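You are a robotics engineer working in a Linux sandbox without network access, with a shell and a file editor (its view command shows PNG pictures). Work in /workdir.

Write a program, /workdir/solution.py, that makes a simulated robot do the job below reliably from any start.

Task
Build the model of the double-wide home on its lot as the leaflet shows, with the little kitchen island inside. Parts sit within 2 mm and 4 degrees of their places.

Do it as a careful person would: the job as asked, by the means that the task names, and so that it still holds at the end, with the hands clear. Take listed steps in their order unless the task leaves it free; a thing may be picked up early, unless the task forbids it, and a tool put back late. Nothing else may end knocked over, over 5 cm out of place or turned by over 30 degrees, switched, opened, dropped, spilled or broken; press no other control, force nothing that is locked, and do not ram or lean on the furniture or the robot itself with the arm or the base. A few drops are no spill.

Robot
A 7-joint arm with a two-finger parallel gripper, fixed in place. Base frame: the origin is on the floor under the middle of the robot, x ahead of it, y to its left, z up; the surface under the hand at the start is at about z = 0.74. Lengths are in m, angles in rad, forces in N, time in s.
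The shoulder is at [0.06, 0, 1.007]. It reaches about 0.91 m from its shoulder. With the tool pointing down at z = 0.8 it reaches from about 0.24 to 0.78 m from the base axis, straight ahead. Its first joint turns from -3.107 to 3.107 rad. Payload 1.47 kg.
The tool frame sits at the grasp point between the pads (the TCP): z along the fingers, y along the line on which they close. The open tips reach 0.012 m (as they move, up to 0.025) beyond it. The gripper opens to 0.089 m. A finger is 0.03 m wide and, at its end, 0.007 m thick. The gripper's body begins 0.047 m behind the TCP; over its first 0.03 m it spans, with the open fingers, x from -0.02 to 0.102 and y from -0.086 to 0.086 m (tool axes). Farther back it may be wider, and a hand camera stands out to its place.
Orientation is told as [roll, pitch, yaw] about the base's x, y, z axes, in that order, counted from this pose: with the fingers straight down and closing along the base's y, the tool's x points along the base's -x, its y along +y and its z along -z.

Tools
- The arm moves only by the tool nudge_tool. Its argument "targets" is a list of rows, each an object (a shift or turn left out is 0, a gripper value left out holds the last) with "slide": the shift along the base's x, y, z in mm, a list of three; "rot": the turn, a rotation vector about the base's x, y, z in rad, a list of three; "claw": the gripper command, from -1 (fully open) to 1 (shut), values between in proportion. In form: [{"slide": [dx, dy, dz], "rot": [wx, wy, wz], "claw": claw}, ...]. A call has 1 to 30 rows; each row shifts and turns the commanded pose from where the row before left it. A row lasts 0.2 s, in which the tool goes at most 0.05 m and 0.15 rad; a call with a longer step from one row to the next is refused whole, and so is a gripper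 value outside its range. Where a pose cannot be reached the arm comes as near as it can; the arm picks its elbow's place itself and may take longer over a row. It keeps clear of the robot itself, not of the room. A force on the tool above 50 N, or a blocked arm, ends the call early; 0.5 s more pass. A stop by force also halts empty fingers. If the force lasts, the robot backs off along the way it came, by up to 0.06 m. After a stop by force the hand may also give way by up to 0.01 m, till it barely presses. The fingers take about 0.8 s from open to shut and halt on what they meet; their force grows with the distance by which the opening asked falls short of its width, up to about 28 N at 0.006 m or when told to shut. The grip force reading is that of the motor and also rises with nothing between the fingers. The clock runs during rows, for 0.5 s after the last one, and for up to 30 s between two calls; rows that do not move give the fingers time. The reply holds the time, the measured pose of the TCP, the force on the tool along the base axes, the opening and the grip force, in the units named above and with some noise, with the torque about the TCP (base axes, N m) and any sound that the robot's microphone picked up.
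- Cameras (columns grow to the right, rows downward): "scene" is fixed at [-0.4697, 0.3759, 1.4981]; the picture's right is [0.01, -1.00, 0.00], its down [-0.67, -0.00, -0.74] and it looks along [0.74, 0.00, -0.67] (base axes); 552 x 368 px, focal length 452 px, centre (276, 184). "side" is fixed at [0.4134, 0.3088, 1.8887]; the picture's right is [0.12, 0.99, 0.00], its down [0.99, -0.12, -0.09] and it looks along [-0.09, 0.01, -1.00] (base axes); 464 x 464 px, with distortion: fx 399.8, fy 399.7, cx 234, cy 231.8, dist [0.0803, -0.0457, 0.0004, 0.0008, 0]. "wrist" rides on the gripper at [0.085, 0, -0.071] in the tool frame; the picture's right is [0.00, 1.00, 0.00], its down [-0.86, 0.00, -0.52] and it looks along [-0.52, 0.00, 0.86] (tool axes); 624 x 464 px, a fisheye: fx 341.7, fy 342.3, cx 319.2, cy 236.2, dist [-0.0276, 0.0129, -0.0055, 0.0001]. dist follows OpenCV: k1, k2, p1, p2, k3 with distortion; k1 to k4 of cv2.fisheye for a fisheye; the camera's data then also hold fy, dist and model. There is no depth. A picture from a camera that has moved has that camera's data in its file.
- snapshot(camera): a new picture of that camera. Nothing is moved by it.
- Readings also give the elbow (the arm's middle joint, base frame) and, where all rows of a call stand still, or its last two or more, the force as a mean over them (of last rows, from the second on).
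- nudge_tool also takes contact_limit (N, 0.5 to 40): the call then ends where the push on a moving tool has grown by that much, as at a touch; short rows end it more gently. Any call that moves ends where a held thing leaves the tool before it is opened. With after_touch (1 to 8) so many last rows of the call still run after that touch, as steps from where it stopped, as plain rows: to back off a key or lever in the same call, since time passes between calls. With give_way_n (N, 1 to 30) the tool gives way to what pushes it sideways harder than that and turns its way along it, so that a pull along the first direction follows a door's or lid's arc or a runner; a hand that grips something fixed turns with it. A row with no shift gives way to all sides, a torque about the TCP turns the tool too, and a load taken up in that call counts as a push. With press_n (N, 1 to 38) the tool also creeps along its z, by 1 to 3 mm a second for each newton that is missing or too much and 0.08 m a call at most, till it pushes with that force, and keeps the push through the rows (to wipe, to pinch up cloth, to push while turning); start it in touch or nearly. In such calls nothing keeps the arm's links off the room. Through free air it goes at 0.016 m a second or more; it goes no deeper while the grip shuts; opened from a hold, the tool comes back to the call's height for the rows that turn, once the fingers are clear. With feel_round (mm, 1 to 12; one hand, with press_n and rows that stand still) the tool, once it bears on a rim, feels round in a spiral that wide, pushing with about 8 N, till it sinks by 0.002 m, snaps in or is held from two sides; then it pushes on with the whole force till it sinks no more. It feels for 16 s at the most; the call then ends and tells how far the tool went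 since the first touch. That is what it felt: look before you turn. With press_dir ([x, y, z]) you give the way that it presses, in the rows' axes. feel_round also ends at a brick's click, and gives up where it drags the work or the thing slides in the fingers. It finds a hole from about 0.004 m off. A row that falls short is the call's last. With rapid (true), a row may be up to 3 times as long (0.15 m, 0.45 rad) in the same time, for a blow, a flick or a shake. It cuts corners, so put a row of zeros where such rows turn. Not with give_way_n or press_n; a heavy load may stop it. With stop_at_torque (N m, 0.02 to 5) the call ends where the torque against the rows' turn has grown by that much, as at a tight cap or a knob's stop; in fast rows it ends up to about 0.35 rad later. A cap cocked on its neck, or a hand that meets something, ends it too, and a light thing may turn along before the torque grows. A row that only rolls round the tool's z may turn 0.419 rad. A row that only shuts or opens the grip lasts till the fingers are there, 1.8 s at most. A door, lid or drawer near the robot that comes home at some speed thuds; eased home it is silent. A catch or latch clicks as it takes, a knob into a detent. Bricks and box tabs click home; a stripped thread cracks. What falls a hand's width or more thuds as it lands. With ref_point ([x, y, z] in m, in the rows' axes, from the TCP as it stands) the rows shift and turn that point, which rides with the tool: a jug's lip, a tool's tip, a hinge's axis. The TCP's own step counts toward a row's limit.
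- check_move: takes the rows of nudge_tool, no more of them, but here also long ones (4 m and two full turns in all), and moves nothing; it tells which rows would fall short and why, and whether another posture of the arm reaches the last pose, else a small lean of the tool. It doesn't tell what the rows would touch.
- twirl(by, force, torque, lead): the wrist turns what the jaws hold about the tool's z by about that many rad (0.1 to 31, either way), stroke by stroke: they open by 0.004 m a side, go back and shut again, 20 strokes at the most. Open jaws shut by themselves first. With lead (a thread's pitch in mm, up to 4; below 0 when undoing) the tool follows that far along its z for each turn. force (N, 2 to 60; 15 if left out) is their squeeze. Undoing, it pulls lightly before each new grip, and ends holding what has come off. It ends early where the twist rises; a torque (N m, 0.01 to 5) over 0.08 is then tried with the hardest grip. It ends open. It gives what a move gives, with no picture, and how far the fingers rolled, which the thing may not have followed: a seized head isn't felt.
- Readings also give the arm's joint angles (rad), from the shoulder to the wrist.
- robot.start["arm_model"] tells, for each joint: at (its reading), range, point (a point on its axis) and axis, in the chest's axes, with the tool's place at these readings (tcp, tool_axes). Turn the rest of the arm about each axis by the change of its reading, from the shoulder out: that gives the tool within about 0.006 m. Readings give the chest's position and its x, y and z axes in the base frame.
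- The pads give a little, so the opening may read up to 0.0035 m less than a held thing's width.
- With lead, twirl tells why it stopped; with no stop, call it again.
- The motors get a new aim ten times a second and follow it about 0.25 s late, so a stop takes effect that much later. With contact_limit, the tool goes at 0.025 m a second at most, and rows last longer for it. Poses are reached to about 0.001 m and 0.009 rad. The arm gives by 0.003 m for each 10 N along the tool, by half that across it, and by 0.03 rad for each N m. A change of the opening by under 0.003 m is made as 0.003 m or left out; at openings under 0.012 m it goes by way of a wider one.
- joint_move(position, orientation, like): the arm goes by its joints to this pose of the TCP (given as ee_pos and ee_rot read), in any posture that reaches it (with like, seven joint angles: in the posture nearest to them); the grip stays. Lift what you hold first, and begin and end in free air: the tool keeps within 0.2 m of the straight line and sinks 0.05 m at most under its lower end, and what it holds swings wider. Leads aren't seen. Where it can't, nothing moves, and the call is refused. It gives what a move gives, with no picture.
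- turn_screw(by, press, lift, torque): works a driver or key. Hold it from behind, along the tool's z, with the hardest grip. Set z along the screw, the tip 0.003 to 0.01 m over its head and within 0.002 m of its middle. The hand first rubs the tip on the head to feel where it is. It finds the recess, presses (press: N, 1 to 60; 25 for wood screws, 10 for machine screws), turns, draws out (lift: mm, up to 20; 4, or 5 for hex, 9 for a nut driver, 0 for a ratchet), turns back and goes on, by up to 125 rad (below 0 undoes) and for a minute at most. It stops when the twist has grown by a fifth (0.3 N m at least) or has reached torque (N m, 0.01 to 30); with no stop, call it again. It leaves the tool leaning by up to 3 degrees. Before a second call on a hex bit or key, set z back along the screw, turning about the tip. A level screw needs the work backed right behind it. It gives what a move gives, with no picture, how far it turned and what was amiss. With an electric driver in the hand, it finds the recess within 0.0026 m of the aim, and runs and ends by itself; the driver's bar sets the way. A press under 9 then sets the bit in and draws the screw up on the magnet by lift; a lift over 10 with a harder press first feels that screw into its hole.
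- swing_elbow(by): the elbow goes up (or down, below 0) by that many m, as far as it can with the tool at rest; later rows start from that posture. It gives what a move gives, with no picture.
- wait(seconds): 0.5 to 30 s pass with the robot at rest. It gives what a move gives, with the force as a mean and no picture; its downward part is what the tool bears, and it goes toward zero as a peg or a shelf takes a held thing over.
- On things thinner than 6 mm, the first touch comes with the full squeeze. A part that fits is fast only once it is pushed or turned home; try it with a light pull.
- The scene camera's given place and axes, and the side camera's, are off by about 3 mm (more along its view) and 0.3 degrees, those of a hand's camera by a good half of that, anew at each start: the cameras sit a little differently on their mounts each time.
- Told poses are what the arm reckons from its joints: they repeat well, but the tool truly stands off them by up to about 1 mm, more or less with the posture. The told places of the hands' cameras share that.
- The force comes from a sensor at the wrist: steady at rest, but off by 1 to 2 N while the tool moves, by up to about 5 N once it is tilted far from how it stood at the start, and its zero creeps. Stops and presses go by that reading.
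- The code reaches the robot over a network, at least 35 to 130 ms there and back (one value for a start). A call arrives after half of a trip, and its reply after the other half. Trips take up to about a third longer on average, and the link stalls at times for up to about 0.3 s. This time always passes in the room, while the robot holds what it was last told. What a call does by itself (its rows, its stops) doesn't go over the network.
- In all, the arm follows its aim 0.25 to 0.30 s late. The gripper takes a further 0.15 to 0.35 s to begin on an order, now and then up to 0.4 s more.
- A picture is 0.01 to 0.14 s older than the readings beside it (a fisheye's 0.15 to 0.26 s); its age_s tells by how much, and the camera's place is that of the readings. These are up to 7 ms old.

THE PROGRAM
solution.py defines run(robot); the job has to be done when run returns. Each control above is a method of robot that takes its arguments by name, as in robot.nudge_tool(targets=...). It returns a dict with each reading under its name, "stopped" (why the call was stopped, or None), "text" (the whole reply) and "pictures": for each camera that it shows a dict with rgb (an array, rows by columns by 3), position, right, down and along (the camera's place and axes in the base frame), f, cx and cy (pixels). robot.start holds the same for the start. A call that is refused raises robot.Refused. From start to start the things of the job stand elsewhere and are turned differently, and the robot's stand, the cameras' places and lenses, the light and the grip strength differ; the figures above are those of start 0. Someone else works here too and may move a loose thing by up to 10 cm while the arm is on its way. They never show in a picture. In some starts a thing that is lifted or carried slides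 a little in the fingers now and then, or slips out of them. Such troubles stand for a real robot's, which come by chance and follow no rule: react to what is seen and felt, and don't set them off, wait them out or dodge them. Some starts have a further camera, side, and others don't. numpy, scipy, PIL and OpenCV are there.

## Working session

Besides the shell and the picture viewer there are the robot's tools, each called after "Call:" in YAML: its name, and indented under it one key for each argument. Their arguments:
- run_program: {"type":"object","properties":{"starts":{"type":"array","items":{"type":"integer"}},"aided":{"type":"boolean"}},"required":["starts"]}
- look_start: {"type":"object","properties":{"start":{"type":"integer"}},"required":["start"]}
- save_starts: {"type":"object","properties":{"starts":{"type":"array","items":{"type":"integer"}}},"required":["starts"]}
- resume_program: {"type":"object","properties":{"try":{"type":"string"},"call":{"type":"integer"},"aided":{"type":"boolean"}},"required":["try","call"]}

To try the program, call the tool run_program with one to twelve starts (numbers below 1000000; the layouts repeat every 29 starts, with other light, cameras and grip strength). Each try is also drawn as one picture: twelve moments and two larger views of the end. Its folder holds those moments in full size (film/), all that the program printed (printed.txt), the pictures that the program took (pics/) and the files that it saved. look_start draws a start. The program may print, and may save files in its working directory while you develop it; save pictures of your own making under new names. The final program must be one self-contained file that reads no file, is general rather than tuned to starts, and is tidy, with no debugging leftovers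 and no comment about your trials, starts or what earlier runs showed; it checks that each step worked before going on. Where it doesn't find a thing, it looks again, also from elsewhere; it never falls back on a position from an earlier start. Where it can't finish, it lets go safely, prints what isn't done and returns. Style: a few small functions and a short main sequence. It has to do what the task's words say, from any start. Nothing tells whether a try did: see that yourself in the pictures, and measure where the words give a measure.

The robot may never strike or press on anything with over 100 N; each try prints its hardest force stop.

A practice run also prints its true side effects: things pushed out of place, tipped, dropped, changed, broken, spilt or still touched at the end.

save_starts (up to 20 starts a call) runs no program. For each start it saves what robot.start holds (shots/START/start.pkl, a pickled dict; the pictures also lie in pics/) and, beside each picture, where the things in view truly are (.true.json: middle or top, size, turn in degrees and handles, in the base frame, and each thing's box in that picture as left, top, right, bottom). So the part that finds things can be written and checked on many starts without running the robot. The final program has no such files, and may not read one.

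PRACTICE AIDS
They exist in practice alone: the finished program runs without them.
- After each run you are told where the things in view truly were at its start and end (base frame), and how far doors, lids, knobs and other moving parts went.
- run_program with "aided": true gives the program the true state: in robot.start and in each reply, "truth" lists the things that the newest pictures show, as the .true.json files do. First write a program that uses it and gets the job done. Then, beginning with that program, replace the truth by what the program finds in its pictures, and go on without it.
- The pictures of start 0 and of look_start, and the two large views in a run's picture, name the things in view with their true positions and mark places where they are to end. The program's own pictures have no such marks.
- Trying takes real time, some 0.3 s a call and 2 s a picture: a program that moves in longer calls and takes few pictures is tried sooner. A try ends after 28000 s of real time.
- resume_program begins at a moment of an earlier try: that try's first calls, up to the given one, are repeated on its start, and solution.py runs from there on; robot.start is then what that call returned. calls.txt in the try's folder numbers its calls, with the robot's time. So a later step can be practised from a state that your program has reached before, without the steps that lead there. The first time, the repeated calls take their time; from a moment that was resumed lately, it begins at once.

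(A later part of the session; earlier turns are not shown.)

```bash
cd /workdir; ls; ls src dev; wc -l src/*.py; cat src/00_head.py src/10_geometry.py src/20_kit.py
```

```text
dev
pics
runs
shots
solution.py
src
start0
view
dev:
R.pkl
X29.pkl
X30.pkl
X36.pkl
X41.pkl
X43.pkl
X50.pkl
X55.pkl
__pycache__
arm.py
arm2.py
build.py
cam.py
core.py
core_old.py
data.py
ed.py
f1.py
f2.py
f3.py
fit2.py
fitdim.py
g1.py
g2.py
g3.py
h1.py
h2.py
h3.py
h4.py
h5.py
h6.py
h7.py
he11.npy
kin.py
leaf.py
lk.py
models.py
moved.py
ov.py
p1.py
par.sh
q.py
rect.py
s_fine.py
s_survey.py
s_under.py
show.py
src_v1
t1.py
t10.py
t11.py
t12.py
t13.py
t14.py
t15.py
t16.py
t17.py
t18.py
t19.py
t2.py
t20.py
t21.py
t22.py
t23.py
t24.py
t25.py
t26.py
t27.py
t28.py
t3.py
t4.py
t5.py
t6.py
t7.py
t8.py
t9.py
tr.py
tv.sh
vis.py
w_chaos0.py
w_log.py
w_tmp.py
x_feel.py
zoom.py

src:
00_head.py
10_geometry.py
20_kit.py
30_vision.py
35_find.py
40_arm.py
50_plan.py
60_site.py
70_job.py
   26 src/00_head.py
  207 src/10_geometry.py
  158 src/20_kit.py
  169 src/30_vision.py
  215 src/35_find.py
  206 src/40_arm.py
  148 src/50_plan.py
  206 src/60_site.py
  212 src/70_job.py
 1547 total
"""Builds the model of the double-wide home on its lot, in the order of the leaflet.

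Every part is known by its shape and is found and measured by its edges in the wrist camera's
pictures. Lengths are in mm, and poses are 4x4 matrices in the base frame unless said otherwise.
"""
import contextlib
import heapq
import itertools

import cv2
import numpy as np
from numpy.linalg import inv, norm
from scipy.optimize import least_squares
from scipy.spatial import ConvexHull
from scipy.spatial.transform import Rotation

TABLE = 740.0
RANDOM = np.random.default_rng(0)


class Failed(Exception):
    """A step did not work out."""


class Slipped(Failed):
    """The held part has left the fingers."""
# ---------------------------------------------------------------- geometry

def frame(p=(0, 0, 0), R=np.eye(3)):
    T = np.eye(4)
    T[:3, :3], T[:3, 3] = R, p
    return T


def twist(v):
    """The pose given by a shift and a rotation vector."""
    return frame(v[:3], Rotation.from_rotvec(v[3:]).as_matrix())


def twists(v):
    T = np.tile(np.eye(4), (len(v), 1, 1))
    T[:, :3, 3], T[:, :3, :3] = v[:, :3], Rotation.from_rotvec(v[:, 3:]).as_matrix()
    return T


def untwist(T):
    return np.r_[T[:3, 3], Rotation.from_matrix(T[:3, :3]).as_rotvec()]


def flat(x=0, y=0, z=0, yaw=0):
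    return twist([x, y, z, 0, 0, yaw])


def pitched(angle):
    return twist([0, 0, 0, 0, angle, 0])


def apply(T, P):
    return P @ T[:3, :3].T + T[:3, 3]


def unit(v):
    return v / (norm(v, axis=-1, keepdims=True) + 1e-12)


def heading(T):
    return np.arctan2(T[1, 0], T[0, 0])


def box(x0, x1, y0, y1, z0, z1):
    return np.array(list(itertools.product((x0, x1), (y0, y1), (z0, z1))), float)


def block(x, y, z0, z1):
    return box(-x, x, -y, y, z0, z1)


def bar(x0, x1, *section):
    """A bar along x with the given (y, z) cross-section."""
    return np.array([(x, y, z) for x in (x0, x1) for y, z in section], float)


def ring(x, y, z, r, n=20):
    a = np.arange(n) * 2 * np.pi / n
    return np.stack([x + r * np.cos(a), y + r * np.sin(a), np.full(n, z)], 1)


def lathe(x, y, *profile):
    """An upright round body with the given (z, radius) profile."""
    return np.vstack([ring(x, y, z, r) for z, r in profile])


def outline(z, *corners):
    return np.array([(x, y, z) for x, y in corners], float)


def stripe(x0, x1, y, z):
    return np.linspace((x0, y, z), (x1, y, z), 7)


class Solid:
    """The convex body round some corners."""

    def __init__(self, corners):
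        hull = ConvexHull(corners)
        faces = hull.equations
        self.planes = faces[np.unique(faces.round(4) + 0.0, axis=0, return_index=True)[1]]
        self.low, self.high, self.middle = corners.min(0), corners.max(0), corners.mean(0)
        self.radius, self.volume = norm(corners - self.middle, axis=1).max(), hull.volume
        self.edges = [(corners[tri[k - 1]], corners[tri[k - 2]], faces[f, :3], faces[beside[k], :3])
                      for f, (tri, beside) in enumerate(zip(hull.simplices, hull.neighbors)) for k in range(3)
                      if beside[k] > f and faces[f, :3] @ faces[beside[k], :3] < 0.9995]

    def distance(self, P):
        """How far the points are outside, at least."""
        Q = np.ascontiguousarray(P.reshape(-1, 3).T)
        by_planes = (self.planes[:, :3] @ Q + self.planes[:, 3:]).max(0)
        by_box = norm(Q - Q.clip(self.low[:, None], self.high[:, None]), axis=0)
        return np.where(by_box > 0, np.maximum(by_planes, by_box), by_planes).reshape(P.shape[:-1])

    def hides(self, P, eye, shrink):
        """Which of the lines from the points to the eye pass through the body."""
        hidden = norm(np.cross(unit(P - eye), self.middle - eye), axis=1) < self.radius - shrink
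        start = P[hidden] @ self.planes[:, :3].T + self.planes[:, 3] + shrink
        rate = (eye - P[hidden]) @ self.planes[:, :3].T + 1e-9
        cross = -start / rate
        hidden[hidden] = np.where(rate < 0, cross, 0).max(1, initial=0) < np.where(rate > 0, cross, 1).min(1, initial=1)
        return hidden


class Shape:
    """Convex solids with outlines drawn on them, and sample points at every step along all edges.

    The coat is a tint and the heights at which it begins and ends. Each mark is a tint and spots that have it.
    A sighting of the shape counts from the score sure on.
    """

    def __init__(self, solids, outlines=(), coat=(), marks=(), step=2.0, sure=0.35):
        self.solids, self.step, self.sure = [Solid(corners) for corners in solids], step, sure
        self.corners = np.vstack(solids)
        self.low, self.high = self.corners.min(0), self.corners.max(0)
        self.middle = np.average([solid.middle for solid in self.solids], 0, [solid.volume for solid in self.solids])
        edges = [edge for solid in self.solids for edge in solid.edges]
        for line in outlines:
            normal = unit(np.cross(line, np.roll(line, -1, 0)).sum(0))
            edges += [(p, q, normal, normal) for p, q in zip(line, np.roll(line, -1, 0))]
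        rows, run = [], 0.0
        for p, q, a, b in edges:
            n, run = divmod(run + norm(q - p) / step, 1)
            rows += [(p + (q - p) * (k + 0.5) / n, unit(q - p), a, b) for k in range(int(n))]
        P, D, a, b = np.moveaxis(np.array(rows), 1, 0)
        cos = (a * b).sum(1, keepdims=True)
        sides = unit(a - cos * b) - b / 2, unit(b - cos * a) - a / 2, unit(a + b)
        filled = sum(self.distance(P + 0.2 * side) < 0 for side in sides)
        real = (cos[:, 0] > 0.9999) | (filled == 0) | (filled == 2)
        self.points, self.along, self.faces = P[real], D[real], np.stack([a, b])[:, real]
        self.round = ((cos > 0.9) & (cos < 0.9999))[real, 0]
        self.hollow = (filled == 2)[real] & ~self.round
        self.paint = [(coat[0], self.skin(coat[1:])), *marks] if coat else marks

    def skin(self, heights):
        """Spots on the faces, away from the edges, from the first height to the second, from the third to the fourth..."""
        P = RANDOM.uniform(self.low - 0.5, self.high + 0.5, (40000, 3))
        P = P[(np.searchsorted(heights, P[:, 2]) % 2 == 1) & (abs(self.distance(P) - 0.15) < 0.15)][:1000]
        return P[norm(P[:, None] - self.points, axis=2).min(1) > 1.2][:300]

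    def distance(self, P):
        return np.min([solid.distance(P) for solid in self.solids], 0)

    def hides(self, P, eye, shrink=0.15):
        return np.any([solid.hides(P, eye, shrink) for solid in self.solids], 0)

    def seen_from(self, eye):
        """Which edge points show from there. Round surfaces show only their outline."""
        a, b = (unit(eye - self.points) * self.faces).sum(-1)
        seen = np.where(self.round, a * b < 0, (np.maximum(a, b) > 0.05) | self.hollow)
        seen[seen] = ~self.hides(self.points[seen], eye)
        return seen


class Thing:
    """Something with a shape and, once it is found, a pose. It looks the same when it is turned by turn."""

    def __init__(self, name, shape, pose=None, turn=2 * np.pi):
        self.name, self.shape, self.pose, self.turn = name, shape, pose, turn

    def at(self, pose):
        return Thing(self.name, self.shape, pose, self.turn)

    def centre(self):
        return apply(self.pose, self.shape.middle)

    def angle(self, a, b):
        """By about how much two poses of it are turned against each other."""
        return min(norm((a @ flat(yaw=yaw) - b)[:3, :3]) for yaw in np.arange(0, 6.28, self.turn)) / 2 ** 0.5

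    def rests(self):
        """The different poses in which it can rest at the origin of a level top, upright first."""
        corners, middle = self.shape.corners, self.shape.middle
        hull = Solid(corners).planes
        heights = -hull @ np.r_[middle, 1]
        stable = ((middle + heights[:, None] * hull[:, :3]) @ hull[:, :3].T + hull[:, 3] > -0.001).sum(1) == 1
        rests, turns = [np.eye(4)], [flat(yaw=yaw) for yaw in np.arange(0, 6.28, self.turn)]
        for height, down in sorted(zip(heights[stable], hull[stable, :3].tolist())):
            R = Rotation.align_vectors([[0, 0, -1], [1, 0, 0]], [down, [1, 0.1, 0]], [1e6, 1])[0].as_matrix()
            rest = frame([0, 0, height], R) @ frame(-middle)
            as_upright = np.allclose(np.sort(apply(rest, corners)[:, 2]), np.sort(corners[:, 2]), atol=0.01)
            if not as_upright and all((other @ turn)[2, :3] @ down > -0.96 for other in rests for turn in turns):
                rests.append(rest)
        return rests


def obstacle(pose, *solids):
    return Thing('obstacle', Shape(solids, step=500), pose)


def clearance(centres, radii, things, enough=15.0):
    """How far each set of balls keeps from the things, up to enough."""
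    Q = np.ascontiguousarray(centres.reshape(-1, 3).T)
    radii = np.broadcast_to(radii, centres.shape[:-1]).ravel()
    gap = np.full(len(radii), enough)
    for thing in things:
        back = inv(thing.pose)
        P = back[:3, :3] @ Q + back[:3, 3:]
        near = np.maximum(thing.shape.low[:, None] - P, P - thing.shape.high[:, None]).max(0) < radii + gap
        if near.any():
            gap[near] = np.minimum(gap[near], thing.shape.distance(P[:, near].T) - radii[near])
    return gap.reshape(centres.shape[:-1]).min(-1)


def intrusion(thing, others):
    """How deep a thing would stand in the others."""
    return -clearance(apply(thing.pose, np.vstack([thing.shape.points, *(solid.middle for solid in thing.shape.solids)])), 0, others)
# ---------------------------------------------------------------- the kit
# A part's frame has its origin in the middle of its underside and x along its length.
# A tint is the logarithm of red / green, blue / green and brightness, against the lot's concrete, and how loosely that holds.

CONCRETE, GRASS, BLACK, SLATE = (0, 0, 0, 1), (-0.3, -0.45, -0.35, 1), (0, 0.06, -1.2, 1.2), (-0.02, 0.09, -0.6, 1)
GREY, CREAM, SAND, BRICK = (-0.03, 0.03, 0, 1), (0.02, -0.07, -0.1, 1), (0.05, -0.14, 0.3, 1), (0.62, -0.11, -0.5, 1)
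PINE, TEAL, LEAF = (-0.29, -0.07, -0.8, 1), (-0.19, 0.06, -0.45, 1.1), (-0.55, -0.6, -0.95, 1)
RED, OAK, TAUPE, MAROON = (0.8, 0.03, -0.6, 1.3), (0.16, -0.18, -0.15, 1.3), (0.1, -0.06, -0.15, 1.5), (0.5, -0.14, -1.4, 1.5)


def peg(x, y, z0, z1, r):
    return lathe(x, y, (z0, r), (z1 - 0.45 * r, r), (z1, 0.55 * r))


def lot_shape():
    pegs = [peg(x, y, 11, 30, 2.9) for x in (-70, 70) for y in (12.25, 67.5)] + [peg(-106, -65.6, 11, 19.5, 2.9)]
    pegs += [peg(x + side * apart, y, 11, 19.2, 2.0) for side in (-1, 1)
             for x, apart, y in ((30, 12, -36.6), (30, 9, -64.1), (-45.3, 13, -85.75))]
    concrete = outline(11.75, (103.2, 97.8), (-103.2, 97.8), (-103.2, -19), (-1.85, -19), (-1.85, -59.7), (14, -59.7),
                       (14, -106.7), (46, -106.7), (46, -59.7), (61.85, -59.7), (61.85, -19), (103.2, -19))
    driveway = outline(11.75, (111, -106.7), (141, -106.7), (141, 59), (111, 59))
    lawn = outline(11.3, *itertools.product((-135, -105, -75, -45, -15, 75, 100), (-35, -98)))
    return Shape([block(144.3, 106.7, 0, 11.2)] + pegs, [concrete, driveway], marks=[(GRASS, lawn)], step=3, sure=0.34)


def leaflet_shape():
    def on_board(*spots):
        return np.array([(x, 0.1673 * z - 47.2, z) for x, z in spots])
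    paper = on_board(*itertools.product((-205, 50, 190), range(10, 100, 20)))
    board = bar(-210, 210, (-47, 0), (-46, 0), (3.2, 300), (4.2, 300))
    return Shape([board], [on_board((78, 14), (170, 14), (170, 81), (78, 81))], marks=[(CONCRETE, paper)], step=5, sure=0.42)


def chassis_shape():
    rails = [box(-98, 98, 18 * side, 23 * side, 0, 12) for side in (-1, 1)]
    bars = [box(x0, x1, -18, 18, 0, 12) for x0, x1 in ((-98, -94), (-78, -62), (-6, 6), (62, 78), (94, 98))]
    return Shape(rails + bars, [ring(x, 0, 12, 3.35) for x in (-70, 70)], (BLACK, -1))


def section_shape(tint, doorway, fittings):
    """The doorway, from one x to another, is in the marriage wall at +y."""
    walls = [box(-100, 100, -27.4, -24.4, 5, 40), box(-100, doorway[0], 24.4, 27.4, 5, 40),
             box(doorway[1], 100, 24.4, 27.4, 5, 40)]
    walls += [box(x0, x1, -24.4, 24.4, 5, top) for x0, x1, top in ((-100, -97, 40), (-2, 2, 33), (97, 100, 40))]
    return Shape([block(100, 27.4, 0, 5)] + walls + fittings, [ring(x, 0, 5, 3.35) for x in (-70, 70)], (tint, 6))


def roof_shape(tint, x, y, top, outlines=()):
    """The high edge is at +y, and the cooler or chimney measures 2x by 2y."""
    plug = np.vstack([block(96.5, 24, 3.3, 6), block(94.3, 21.8, 0, 0)])
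    slope = bar(-101, 101, (-31, 6), (-31, 9.8), (21.5, 22.8), (21.5, 6))
    gables = [bar(101 * side, 104 * side, (-31, 6), (-31, 9.8), (27.5, 24.2), (27.5, 6)) for side in (-1, 1)]
    solids = [plug, slope, box(-101, 101, 21.5, 27.5, 6, 8), box(-x, x, -6 - y, y - 6, 12, top)] + gables
    return Shape(solids, outlines, (SLATE, -1, 24), [(tint, outline(top, *itertools.product((-5.3, 5.3), (-11, -6, -1))))])


def ridge_shape():
    keel = bar(-100.3, 100.3, (-5.6, 14.3), (5.6, 14.3), (-5.6, 3), (5.6, 3), (-3.4, 0), (3.4, 0))
    cap = bar(-100.3, 100.3, (-9, 14.3), (9, 14.3), (-9, 22), (9, 22), (-3, 24.4), (3, 24.4))
    return Shape([keel, cap], coat=(PINE, -1))


def island_shape():
    solids = [block(16.95, 5.95, 0, 11.5), block(17.95, 6.45, 11.5, 13)]
    return Shape(solids, coat=(MAROON, -1, 11), marks=[(TAUPE, stripe(-14, 14, 0, 13))], step=1)


def stairway_shape():
    steps = [box(-15, 15, y0, y1, 0, top) for y0, y1, top in ((0.1, 11.9, 12), (-5.9, 0.1, 8), (-11.9, -5.9, 4))]
    holes = [ring(x, 5.1, 12, 2.5) for x in (-9, 9)] + [ring(x, 5.1, 0, 2.5)[::-1] for x in (-9, 9)]
    return Shape(steps, holes, (GREY, -1), step=1.5)


def porch_shape():
    holes = [(x, y) for x in (-24, 24) for y in (-12, 12)] + [(-12, 0), (12, 0)]
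    return Shape([block(28.9, 19.95, 0, 16)], [ring(x, y, 16, 2.4) for x, y in holes], (OAK, -1), step=1.5)


def canopy_shape():
    posts = [lathe(x, y, (0, 1.25), (1, 2.1), (47.5, 2.1)) for x in (-24, 24) for y in (-12, 12)]
    return Shape([block(27.7, 15.25, 47.5, 56)] + posts, coat=(TEAL, 48), step=1.5, sure=0.3)


def sign_shape():
    label = np.array([(-20.2, -2.8, 10.3), (20.2, -2.8, 10.3), (20.2, -2.8, 27.4), (-20.2, -2.8, 27.4)])
    solids = [block(21, 7, 0, 8.5), block(21, 2.8, 8.5, 36)]
    return Shape(solids, [label, label * [-1, -1, 1]], (RED, -1, 10, 28), step=1.5)


def tree_shape():
    crown = lathe(0, 0, (23.3, 15.8), (26, 17.8), (49, 17.8), (65, 11.8), (76, 0.8))
    solids = [lathe(0, 0, (0, 16), (10, 15.7)), lathe(0, 0, (10, 4.5), (23.3, 4.5)), crown]
    return Shape(solids, coat=(LEAF, 24), sure=0.2)


class Part(Thing):
    """A part of the kit, which has its seat (x, y, z, yaw) on its holder and sinks into it by depth.

    Each hold is a place between the pads, the line on which they close and the width there. The spare holds
    are for a part that has tumbled. The part comes down aside in the lot's y and is aimed from the height hover.
    """

    def __init__(self, name, shape, holder, seat, depth, holds, spare, aside=0.0, turn=2 * np.pi, hover=None):
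        super().__init__(name, shape, None, turn)
        self.holder, self.seat, self.depth, self.hover, self.aside = holder, flat(*seat), depth, hover or depth + 10, aside
        self.holds, self.shunned = [(*hold, 0.0) for hold in holds] + [(*hold, 1.5) for hold in spare], []
        self.small = shape.high[0] < 25

    def seats(self):
        return [self.holder.pose @ self.seat @ flat(yaw=yaw) for yaw in np.arange(0, 6.28, self.turn)]

    def seated(self):
        """Whether it is in its seat, on a holder that is in its own."""
        if self.pose is None or self.holder.pose is None or isinstance(self.holder, Part) and not self.holder.seated():
            return False
        return min(self.offset(seat) for seat in self.seats()) < 2.6

    def offset(self, pose):
        """How far its corners, or the ends of its axis if it is round, are from where they would be in this pose."""
        return norm(apply(self.pose - pose, self.shape.corners * (1 if self.turn > 1 else [0, 0, 1])), axis=1).max()


def kit(lot):
    """The parts in the order of the leaflet's steps."""
    half, (X, Y, Z), chassis = np.pi, np.eye(3), chassis_shape()
    by_crossbar = [((0, 0, 8), X, 12)], [((0, 0, 6), Y, 46), ((0, 18, 6), Z, 12), ((0, -18, 6), Z, 12)]
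    by_partition = [((0, 0, 27), X, 4)], [((0, 0, 20), Y, 54.8), ((0, 18, 20), Z, 40), ((0, -18, 20), Z, 40)]
    by_eaves = (0, -1.75, 9), Y, 58.5
    grey = Part('grey section', section_shape(GREY, (12, 75), [box(4, 60, -24.4, -15.4, 5, 17.1)]),
                lot, (0, 67.5, 24, half), 6, *by_partition)
    cream = Part('cream section', section_shape(CREAM, (-75, -12), [peg(x, 0, 5, 10, 1.8) for x in (-50, -30)]),
                 lot, (0, 12.25, 24), 6, *by_partition, -4)
    flue = outline(36, (-4, -10), (4, -10), (4, -2), (-4, -2))
    porch = Part('porch', porch_shape(), lot, (30, -36.6, 12), 7.2,
                 [((0, 0, 9), X, 57.8), ((0, 0, 9), Y, 40)], [((0, 0, 8), Z, 16)], -6, half)
    return [
        Part('back chassis', chassis, lot, (0, 67.5, 12), 18, *by_crossbar, turn=half),
        Part('front chassis', chassis, lot, (0, 12.25, 12), 18, *by_crossbar, turn=half),
        grey,
        cream,
        Part('island', island_shape(), cream, (-40, 0, 5), 5,
             [((0, 0, 8), X, 35.9), ((0, 0, 8), Y, 12.9)], [((0, 0, 6.5), Z, 13)], turn=half, hover=40),
        Part('chimney roof', roof_shape(BRICK, 7, 7, 36, [flue]), grey, (0, 0, 34), 6,
             [((0, -6, 29), X, 14)], [by_eaves, ((0, -6, 18), Z, 36)]),
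        Part('cooler roof', roof_shape(SAND, 9, 8, 31), cream, (0, 0, 34), 6,
             [((0, -6, 27), X, 18)], [by_eaves, ((0, -6, 15.5), Z, 31)], -4),
        Part('ridge cap', ridge_shape(), lot, (0, 39.9, 66.3), 14,
             [((x, 0, 20), Y, 18) for x in (-22, 22)], [((x, 0, 12.2), Z, 24.4) for x in (-22, 22)], turn=half),
        porch,
        Part('stairway', stairway_shape(), lot, (30, -69.2, 12), 7.2,
             [((0, 2, 7), X, 30), ((0, 0, 4), Y, 23.8)], [((0, 5, 6), Z, 12)], -4),
        Part('canopy', canopy_shape(), porch, (0, 0, 0), 16,
             [((0, 0, 52), X, 55.4), ((0, 0, 52), Y, 30.6)], [((0, 0, 51.75), Z, 8.5)], -4, half),
        Part('sign', sign_shape(), lot, (-45.3, -85.75, 12), 7.2,
             [((0, 0, 24), X, 42), ((0, 0, 28), Y, 5.6)], [((0, 0, 6), X, 42), ((0, 0, 18), Z, 36)], turn=half),
        Part('tree', tree_shape(), lot, (-106, -65.6, 12), 7.5,
             [((0, 0, 38), axis, 35.6) for axis in ring(0, 0, 0, 1, 12)[:6]], [], turn=half / 6),
    ]
```

```bash
cd /workdir; cat src/30_vision.py src/35_find.py
```

```text
# ---------------------------------------------------------------- seeing

NUDGES = [twist(1e-4 * axis) for axis in np.eye(6)]


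def camera_pose(shot):
    axes = Rotation.from_matrix(np.stack([shot['right'], shot['down'], shot['along']], 1))
    return frame(1000 * np.array(shot['position']), axes.as_matrix())


class Picture:
    """A picture of the wrist camera, with the hand that stood in it."""

    def __init__(self, shot, tool, opening, correction, white):
        self.told = camera_pose(shot)
        self.pose, self.tool, self.hand = self.told @ correction, tool, hand_shape(opening)
        self.image, self.white = shot['rgb'].astype(np.float32), white
        self.centre, self.focal = np.array([shot['cx'], shot['cy']]), np.array([shot['f'], shot['fy']])
        self.lens = np.r_[shot['dist'][::-1], 1]
        rows = cv2.blur(self.image, (1, 3))
        self.grain = 1 + 1.5 * np.median(norm(rows[:, 1:] - rows[:, :-1], axis=2))

    def project(self, P, pose=None):
        x, y, z = np.moveaxis(apply(inv(self.pose if pose is None else pose), P), -1, 0)
        r = np.hypot(x, y) + 1e-9
        angle = np.minimum(np.arctan2(r, z), 1.5)
        return self.centre + self.focal * np.stack([x, y], -1) * (angle * np.polyval(self.lens, angle ** 2) / r)[..., None]

    def sample(self, uv):
        spots = uv.astype(np.float32).reshape(len(uv), -1, 2)
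        return cv2.remap(self.image, spots, None, cv2.INTER_CUBIC, borderMode=cv2.BORDER_REPLICATE).reshape(*uv.shape[:-1], 3)

    def likeness(self, colours, tint):
        """How well colours of this picture agree with a tint, from 0 to 1."""
        r, g, b = np.moveaxis(np.log(np.maximum(colours, 1) / self.white), -1, 0)
        noise = 0.6 * self.grain / (self.white.mean() * np.exp(tint[2]))
        spread = tint[3] * np.array([0.06 + noise + 0.25 * abs(tint[0]), 0.06 + noise + 0.25 * abs(tint[1]), 0.55])
        return np.exp(-0.5 * (((np.stack([r - g, b - g, (r + g + b) / 3], -1) - tint[:3]) / spread) ** 2).sum(-1))

    def paint(self, thing, others):
        """For each of the thing's tints, the summed likeness of the spots that show, and their number."""
        sums = []
        for tint, spots in thing.shape.paint:
            P = apply(thing.pose, spots)
            seen = self.shows(P, [*others, thing])
            sums.append((self.likeness(self.sample(self.project(P)), tint)[seen].sum(), seen.sum()))
        return np.array(sums)

    def shows(self, P, things=()):
        """Which points lie in the picture, hidden neither by the hand nor by the things."""
        uv, eye = self.project(P), self.pose[:3, 3]
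        seen = ((uv > 6) & (uv < np.array(self.image.shape[1::-1]) - 7)).all(1) & (norm((uv - self.centre) / self.focal, axis=1) < 1.02)
        for solid in self.hand:
            seen[seen] = ~solid.hides(apply(inv(self.tool), P[seen]), apply(inv(self.tool), eye), -2.5)
        for thing in things:
            seen[seen] = ~thing.shape.hides(apply(inv(thing.pose), P[seen]), apply(inv(thing.pose), eye))
        return seen

    def edges(self, things, others):
        """The points of the things' edges that show, and the edges' directions there."""
        found = [np.zeros((2, 0, 3))]
        for thing in things:
            seen = thing.shape.seen_from(apply(inv(thing.pose), self.pose[:3, 3]))
            P, D = apply(thing.pose, thing.shape.points[seen]), thing.shape.along[seen] @ thing.pose[:3, :3].T
            seen = self.shows(P, [other for other in (*things, *others) if other is not thing])
            found.append((P[seen], D[seen]))
        return [np.vstack(column) for column in zip(*found)]

    def share(self, thing, others):
        """The share of the thing's edge points that show."""
        return len(self.edges([thing], others)[0]) / len(thing.shape.points)

    def cues(self, things, others, pivot, reach, most=np.inf):
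        """What the picture holds across the things' edges, at every half pixel up to reach.

        For each edge point: by how many pixels it crosses its edge per unit twist of the pivot,
        the change of colour across the edge, and how clearly each change is a parallel edge.
        """
        P, D = self.edges(things, others)
        if not len(P):
            return np.zeros((0, 6)), *np.zeros((2, 0, 4 * reach + 1), np.float32)
        P, D = P[::int(len(P) / most) + 1], D[::int(len(P) / most) + 1]
        uv = self.project(P)
        along = unit(self.project(P + 0.1 * D) - uv)
        normal = along[:, ::-1] * [1, -1]
        moved = np.array([self.project(apply(pivot @ nudge @ inv(pivot), P)) for nudge in NUDGES])
        offsets = np.arange(-2 * reach - 1, 2 * reach + 2)[:, None, None] / 2
        colours = self.sample(uv[:, None, None] + offsets * normal[:, None, None] + [[-1.5], [0], [1.5]] * along[:, None, None])
        slopes = norm((colours[:, 2:] - colours[:, :-2]).mean(2), axis=2)
        askew = norm(colours[:, 1:-1, 2] - colours[:, 1:-1, 0], axis=2)
        peaks = slopes >= cv2.dilate(slopes, np.ones((1, 3), np.uint8))
        crests = peaks * slopes ** 4 / (slopes ** 4 + (self.grain ** 2 + 0.5 * askew ** 2) ** 2)
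        return 1e4 * ((moved - uv) * normal).sum(2).T, slopes, crests


def borne_out(crests):
    """How well each edge point has an edge within a pixel of it."""
    return (crests * [0.5, 1, 1, 1, 0.5]).max(1)


def guess(levers, crests, slack, offset, size=400):
    """The twist that puts most edge points on edges, for a pivot that is off its prior by offset. Found by evolution."""
    width = crests.shape[1]
    starts, levers = np.arange(len(levers)) * width, np.float32(2 * levers.T)

    def score(twists, soft):
        at = (np.float32(twists) @ levers + width / 2).clip(0, width - 1).astype(int)
        return soft.take(at + starts).mean(1) * np.exp(-0.005 * (((twists + offset) / slack) ** 2).sum(1))

    swarm = slack * RANDOM.normal(size=(size, 6)) * RANDOM.uniform(0.3, 1.3, (size, 1))
    for blur in np.geomspace(max(0.2 * norm(levers.T * slack) / len(starts) ** 0.5, 1.2), 1.2, 5):
        soft = cv2.GaussianBlur(crests, (0, 1), blur)
        scores = score(swarm, soft)
        for _ in range(4):
            leaders, (a, b) = RANDOM.choice(np.argsort(-scores)[:size // 10], size), RANDOM.choice(swarm, (2, size))
            trials = swarm + RANDOM.uniform(0, 1, (size, 1)) * (swarm[leaders] - swarm) + RANDOM.uniform(0, 0.6, (size, 1)) * (a - b)
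            better = score(trials, soft)
            swarm[better > scores], scores = trials[better > scores], np.maximum(better, scores)
    return swarm[scores.argmax()]


def refinement(levers, slopes, crests, slack, offset):
    """The twist that draws edge points to the nearest edges, for a pivot that is off its prior by offset."""
    crests, rows = crests[:, 1:-1] * np.exp(-np.arange(-3, 4) ** 2 / 8), np.arange(len(levers))
    k = crests.argmax(1)
    a, b, c = (slopes[rows, k + j] for j in range(3))
    off = (k - 3) / 2 + np.clip((a - c) / np.minimum(a - 2 * b + c, -1e-6), -1, 1) / 4
    weighted = levers.T * crests[rows, k] / (1 + 4 * off ** 2)
    return np.linalg.solve(weighted @ levers + np.diag(slack ** -2), weighted @ off - offset / slack ** 2)


def fit(things, pictures, slack, others, pivot):
    """The share of the things' edge points that the pictures bear out, and the common move after which they do.

    The slack tells how far the things may be off, as a twist of the pivot.
    """
    slack, offset, others = np.array(slack), np.eye(4), [other for other in others if other not in things]
    for reach in (40, 10, 2, 2, 2, 1):
        move, most = pivot @ offset @ inv(pivot), 300 // len(pictures) if reach > 2 else 1500
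        moved = [thing.at(move @ thing.pose) for thing in things]
        cues = [picture.cues(moved, others, pivot @ offset, reach, most) for picture in pictures]
        levers, slopes, crests = (np.vstack(column) for column in zip(*cues))
        if len(levers) < 10:
            return 0.0, move
        if reach > 2:
            offset = offset @ twist(guess(levers, crests, slack * reach / 40, untwist(offset) * reach / 40))
        elif reach > 1:
            offset = offset @ twist(refinement(levers, slopes, crests, slack, untwist(offset)))
    return borne_out(crests).sum() / (len(levers) + 5), move


def calibrate(lot, pictures, others):
    """How the camera truly sits on the hand, from pictures of the lot taken from several sides."""
    sightings = []
    for picture in pictures:
        support, move = fit([lot], [picture], (3, 3, 3, 0.01, 0.01, 0.02), others, lot.pose)
        if support > 0.5:
            seen = lot.at(move @ lot.pose)
            P = picture.edges([seen], others)[0][::10]
            sightings.append((picture, apply(inv(seen.pose), P), picture.project(P)))

    def errors(v):
        pose = lot.pose @ flat(v[0], v[1], TABLE - lot.pose[2, 3], v[2])
        pixels = [picture.project(apply(pose, P), picture.told @ twist(v[3:])) - uv for picture, P, uv in sightings]
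        return np.r_[np.ravel(np.vstack(pixels or [0])) / 4, v / [20, 20, 0.1, 2, 2, 2, 0.004, 0.004, 0.004]]

    v = least_squares(errors, np.zeros(9), x_scale='jac').x
    lot.pose = lot.pose @ flat(v[0], v[1], TABLE - lot.pose[2, 3], v[2])
    return twist(v[3:])
# ---------------------------------------------------------------- finding things

class View:
    """A picture cast onto the table, as maps of the evidence for tints and for edges that are not those of known things."""

    SIZE = 400

    def __init__(self, picture, known):
        self.picture, self.maps = picture, {}
        self.eye, self.height = picture.pose[:3, 3].tolist(), float(picture.pose[2, 3] - TABLE)
        self.cell = self.height / 150
        self.origin = (self.eye[:2] + picture.pose[:2, 2] * self.height - self.cell * self.SIZE / 2).tolist()
        P = np.moveaxis(np.mgrid[:self.SIZE, :self.SIZE, :1][..., 0], 0, -1) * self.cell + [*self.origin, TABLE]
        self.image = picture.sample(cv2.resize(picture.project(P), None, fx=2, fy=2))
        self.seen = picture.shows(P.reshape(-1, 3), [thing for thing in known if thing.name == 'leaflet']).reshape(P.shape[:2])
        gy, gx = (cv2.Sobel(self.image, cv2.CV_32F, *order, scale=1 / 8) for order in ((1, 0), (0, 1)))
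        xx, yy, xy = (np.einsum('ijk,ijk->ij', a, b) for a, b in ((gx, gx), (gy, gy), (gx, gy)))
        self.edges = np.array([self.halved((((yy - xx) * cos - 2 * xy * sin) / (xx + yy + float(picture.grain) ** 2 / 2)).clip(0) ** 2, 0.12)
                               for cos, sin in ring(0, 0, 0, 1, 8)[:, :2].tolist()])
        self.known, D = picture.edges(known, [])
        self.support = borne_out(picture.cues(known, [], np.eye(4), 1)[2])
        for shift, i, j, k in itertools.product((-0.8, 0.8), *[(-1, 0, 1)] * 3):
            at = (self.cells((self.known + shift * D).T, D.T) + (k * self.SIZE + i) * self.SIZE + j) % self.edges.size
            self.edges.flat[at] = self.edges.flat[at].clip(0, 0.2)

    def halved(self, one, unseen):
        return np.where(self.seen, cv2.resize(np.float32(one), self.seen.shape, interpolation=cv2.INTER_AREA), np.float32(unseen))

    def evidence(self, blur, tint=None):
        """How much a tint, or else an edge in each of eight directions, stands out within blur of each cell."""
        if (blur, tint) not in self.maps:
            if tint:
                maps = [self.halved(self.picture.likeness(cv2.blur(self.image, (2, 2)), tint), 0.2)]
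            else:
                maps = [cv2.dilate(one, np.ones((2 * blur + 1,) * 2, np.uint8)) for one in self.edges]
            maps = [cv2.GaussianBlur(one, (0, 0), max(0.7 * blur, 0.5)) for one in maps]
            self.maps[blur, tint] = np.ravel([one - (LOCP if tint else 0.65) * cv2.blur(one, (61, 61) if tint else (31, 31)) for one in maps])
        return self.maps[blur, tint]

    def cells(self, P, D=None):
        """Where points, or edges through them in the directions D, fall in the maps. The coordinates come first."""
        depth = np.maximum(self.eye[2] - P[2], 20)
        u, v = ((P[k] - self.eye[k]) / depth for k in (0, 1))
        i, j = ((slope * (self.height / self.cell) + ((self.eye[k] - self.origin[k]) / self.cell + 0.5)).clip(0, self.SIZE - 1).astype(np.int32)
                for k, slope in enumerate((u, v)))
        layer = 0 if D is None else (np.arctan2(D[1] + v * D[2], D[0] + u * D[2]) * (8 / np.pi) + 16.5).astype(np.int32) % 8
        return (layer * self.SIZE + i) * self.SIZE + j


class Sketch:
    """A few of the edge points and tinted spots that show from above when a shape rests in some way, about its middle."""

    def __init__(self, shape, rest):
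        eye, (x, y, _) = apply(inv(rest), np.array([0, 0, 1e4])), abs(rest[:3, :3] @ shape.along.T)
        level = shape.seen_from(eye) & ~shape.hollow & (apply(rest, shape.points)[:, 2] < 100)
        few = np.concatenate([np.resize(RANDOM.permutation(np.flatnonzero(level & way)), 36) for way in (x > y, x <= y)])
        paint = [(tint, spots[~shape.hides(spots, eye, 0)][:24]) for tint, spots in shape.paint]
        self.tint, spots = max(paint, key=lambda pair: min(len(pair[1]), 6))
        self.points, self.along, self.spots = (np.float32(np.c_[P, np.full(len(P), w)].T) for P, w in (
            (shape.points[few] - shape.middle, 1), (shape.along[few], 0), (spots - shape.middle, 1)))
        self.rest, self.heights = rest, apply(rest, shape.points[few])[:, 2]
        self.hull = shape.corners[ConvexHull(shape.corners).vertices][::len(shape.corners) // 100 + 1] - shape.middle

    def rate(self, poses, views, blur):
        """How well the views agree with the sketch in each of the poses. Edges that all run one way count less."""
        scores, ways = [], np.exp(np.arange(8) * np.pi / 4 * 1j).astype(np.complex64)
        for batch in np.array_split(np.float32(poses), len(poses) // 400 + 1):
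            rows = np.ascontiguousarray(batch[:, :3].swapaxes(0, 1))
            P, D, Q = rows @ self.points, rows @ self.along, rows @ self.spots
            edges, paint = 0, 1
            for view in views:
                cells = view.cells(P, D)
                found = view.evidence(blur).take(cells)
                edges += found.mean(1) - ANI * abs((found * ways.take(cells // View.SIZE ** 2)).mean(1))
                paint *= 0.03 + view.evidence(blur, self.tint).take(view.cells(Q)).mean(1).clip(0)
            scores.append(edges * paint ** (0.6 / len(views)))
        return np.concatenate(scores)

    def landed(self, poses, relief):
        """The poses, raised or lowered so that the shape is neither in the table nor in the air."""
        low = TABLE - (poses[:, 2, :3] @ self.hull.T).min(1)
        poses[:, 2, 3] = poses[:, 2, 3].clip(low, low + relief(poses[:, :3, 3]))
        return poses


def relief_of(things):
    """A function that tells how high the things stand near given spots."""
    def cells(P):
        return tuple((P[:, :2] / 5 + 200).astype(int).clip(0, 399).T)

    tops = np.zeros((400, 400), np.float32)
    for thing in things:
        P = apply(thing.pose, thing.shape.points)
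        np.maximum.at(tops, cells(P), (P[:, 2] - TABLE + 2) * (thing.name != 'leaflet'))
    tops = cv2.dilate(tops, np.ones((11, 11), np.uint8))
    return lambda P: tops[cells(P)]


def spreads(shape):
    """The twist that moves the far corners of a shape by about one along each of its axes."""
    size = (shape.high - shape.low) / 2
    return np.r_[1, 1, 1, 1.5 / np.hypot(np.roll(size, 1), np.roll(size, 2))]


def first_tries(sketch, views, allowed, relief, tumbled):
    """Random poses that lay some edge of the sketch on an edge that all the views show near its tint."""
    n = 400000
    seeds = np.c_[views[0].origin + RANDOM.uniform(0, View.SIZE * views[0].cell, (n, 2)), TABLE + RANDOM.choice(sketch.heights, n)]
    seeds[::2, 2] += RANDOM.uniform(size=n // 2) * relief(seeds[::2])
    angles = RANDOM.uniform(0, 2 * np.pi, n)
    odds = np.prod([(0.01 + view.evidence(1).take(view.cells(seeds.T, [np.cos(angles), np.sin(angles), 0])).clip(0))
                    * (0.03 + view.evidence(2, sketch.tint).take(view.cells(seeds.T)).clip(0)) for view in views], 0, float)
    odds = odds ** (WP / len(views)) * allowed(seeds) + 1e-12
    n = NS if tumbled else NU
    chosen, points = RANDOM.choice(len(seeds), n, p=odds / odds.sum()), RANDOM.integers(len(sketch.heights), size=n)
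    tilts = twists(RANDOM.normal(size=(n, 6)) * [0, 0, 0, 0.25, 0.25, 0] * RANDOM.choice([0, tumbled], (n, 1))) @ frame(R=sketch.rest[:3, :3])
    x, y, _, _ = np.einsum('nij,jn->in', tilts, sketch.along[:, points])
    yaws = angles[chosen] - np.arctan2(y, x) + RANDOM.choice([0, np.pi], n)
    poses = twists(yaws[:, None] * np.eye(6)[5]) @ tilts
    poses[:, :3, 3] = seeds[chosen] - np.einsum('nij,jn->ni', poses[:, :3], sketch.points[:, points])
    return sketch.landed(poses, relief)


def propose(shape, rest, views, allowed, relief, tumbled):
    """Scores and poses near this way of resting that the views speak for: the best of many random ones, improved by trial."""
    sketch, spread = Sketch(shape, rest), spreads(shape) * ([1] * 6 if tumbled else [1, 1, 0, 0, 0, 1])
    poses = first_tries(sketch, views, allowed, relief, tumbled)
    for blur, keep, rounds in (STG if tumbled else STU):
        scores = sketch.rate(poses, views, blur)
        best = np.argsort(-scores)[:20000]
        kinds = np.c_[poses[best, :2, 3] / (6 + shape.high[0] / 10), 2 * poses[best, :3, 0]].round()
        best = best[np.union1d(*(np.sort(np.unique(kinds[:, :k], axis=0, return_index=True)[1])[:keep] for k in (2, 5)))]
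        poses, scores = poses[best], scores[best]
        for _ in range(rounds):
            steps = RANDOM.normal(size=(len(poses), 6)) * RANDOM.choice([0, 0, 0.4, 1, 2], (len(poses), 6))
            trials = sketch.landed(poses @ twists(steps * spread * (1 + blur)), relief)
            better = sketch.rate(trials, views, blur)
            poses[better > scores], scores = trials[better > scores], np.maximum(better, scores)
    return [(score, pose @ frame(-shape.middle)) for score, pose in zip(scores, poses)]


def distinct(proposals, thing, count):
    """The best few of the proposed poses, none of them twice and no more than five at one place."""
    chosen = []
    for _, pose in sorted(proposals, key=lambda proposal: -proposal[0]):
        gaps = [norm(apply(pose - other, thing.shape.middle)) for other in chosen]
        again = any(gap < 5 and thing.angle(pose, other) < 0.2 for gap, other in zip(gaps, chosen))
        if len(chosen) < count and not again and sum(gap < 25 for gap in gaps) < 5:
            chosen.append(pose)
    return chosen


def sliding(thing, shift):
    """The slack of a thing that may have slid by about shift, and the level pivot that it refers to."""
    length, (x, y, _) = thing.shape.high[0], thing.pose[:3, 0]
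    return (shift * (1 + length / 80), shift, 0.03, 0.001, 0.001, shift / length), flat(*thing.centre(), np.arctan2(y, x))


def judge(thing, views, known, tumbled):
    """Fits the thing to the views that show most of it, and scores it.

    What counts is its edges, above all those that run the way that is least borne out, and its tints.
    Known edges that show although it would hide them count against it.
    """
    shape = thing.shape
    views = sorted(views, key=lambda view: -view.picture.share(thing, known) / norm(view.eye - thing.centre()))[:3]
    slack, pivot = sliding(thing, 2 if thing.turn > 1 else 8)
    if tumbled:
        slack, pivot = spreads(shape) * [1.5 + shape.high[0] / 10, 1.5, 1.5, 1.3, 1.3, 1.3], thing.pose @ frame(shape.middle)
    support, move = fit([thing], [view.picture for view in views], slack, known, pivot)
    thing.pose = move @ thing.pose
    levers, _, crests = (np.vstack(column) for column in zip(*(view.picture.cues([thing], known, thing.pose, 1) for view in views)))
    ways, back = unit(levers[:, :3]), inv(thing.pose)
    worst = np.linalg.eigvals(np.linalg.solve(ways.T @ ways + np.eye(3), ways.T * borne_out(crests) @ ways + 0.3 * np.eye(3))).real.min()
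    hidden = sum((view.support[shape.hides(apply(back, view.known), apply(back, np.array(view.eye)), -0.7)] - 0.2).sum() for view in views)
    edges = ((support * worst) ** 0.5 * len(ways) - max(hidden, 0) * 2.3 / shape.step) / (len(ways) + 0.1 * len(shape.points))
    paint = sum(view.picture.paint(thing, known) for view in views) + [1.2, 3]
    thing.terms = edges, support, len(ways), hidden, paint[:, 0] / paint[:, 1]
    return edges * (paint[:, 0] / paint[:, 1]).min() ** 0.4 * (1 if thing.pose[2, 2] > 0.8 else 0.88)


def sightings(thing, views, known, allowed, tumbled):
    """Scores and copies of the thing where the views may show it: upright on the table, or tumbled in any way."""
    relief, groups, rests = relief_of([]), [[view] for view in views], [np.eye(4)]
    if tumbled:
        relief, groups, rests = relief_of(known), [views], [rest for rest in thing.rests() if thing.at(rest).centre()[2] < 60]
    copies = []
    for rest in rests:
        proposals = [proposal for group in groups for proposal in propose(thing.shape, rest, group, allowed, relief, tumbled)]
        copies += [thing.at(pose) for pose in distinct(proposals, thing, 8 if copies else 14)]
    for k, copy in enumerate(copies): copy.rank = k
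    scores = [judge(copy, views, known, tumbled) for copy in copies]
    return [(score, copy) for score, copy in zip(scores, copies) if intrusion(copy, known) < 3]


def identify(things, pictures, known, allowed):
    """Gives a pose to those of the things that the pictures show upright on the table, the clearest sightings first."""
    views, known = [View(picture, known) for picture in pictures], list(known)
    found = [one for thing in {thing.shape: thing for thing in things}.values() for one in sightings(thing, views, known, allowed, False)]
    for score, seen in sorted(found, key=lambda sighting: -sighting[0]):
        wanted = [thing for thing in things if thing.shape is seen.shape and thing not in known]
        if wanted and score > seen.shape.sure and all(max(intrusion(seen, [other]), intrusion(other, [seen])) < 1 for other in known):
            wanted[0].pose = seen.pose
            known.append(wanted[0])


def within(centre, radius):
    """A function that tells which spots lie in this circle."""
    return lambda P: norm(P[:, :2] - centre[:2], axis=1) < radius


NS, NU = 150000, 40000
STG, STU = ((2, 400, 25), (1, 150, 60), (0, 40, 100)), ((2, 200, 20), (1, 60, 30), (0, 15, 30))
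WP, LOCP, ANI = 1.3, 0.45, 0.6
exec(__import__('os').environ.get('OPT', ''))
```

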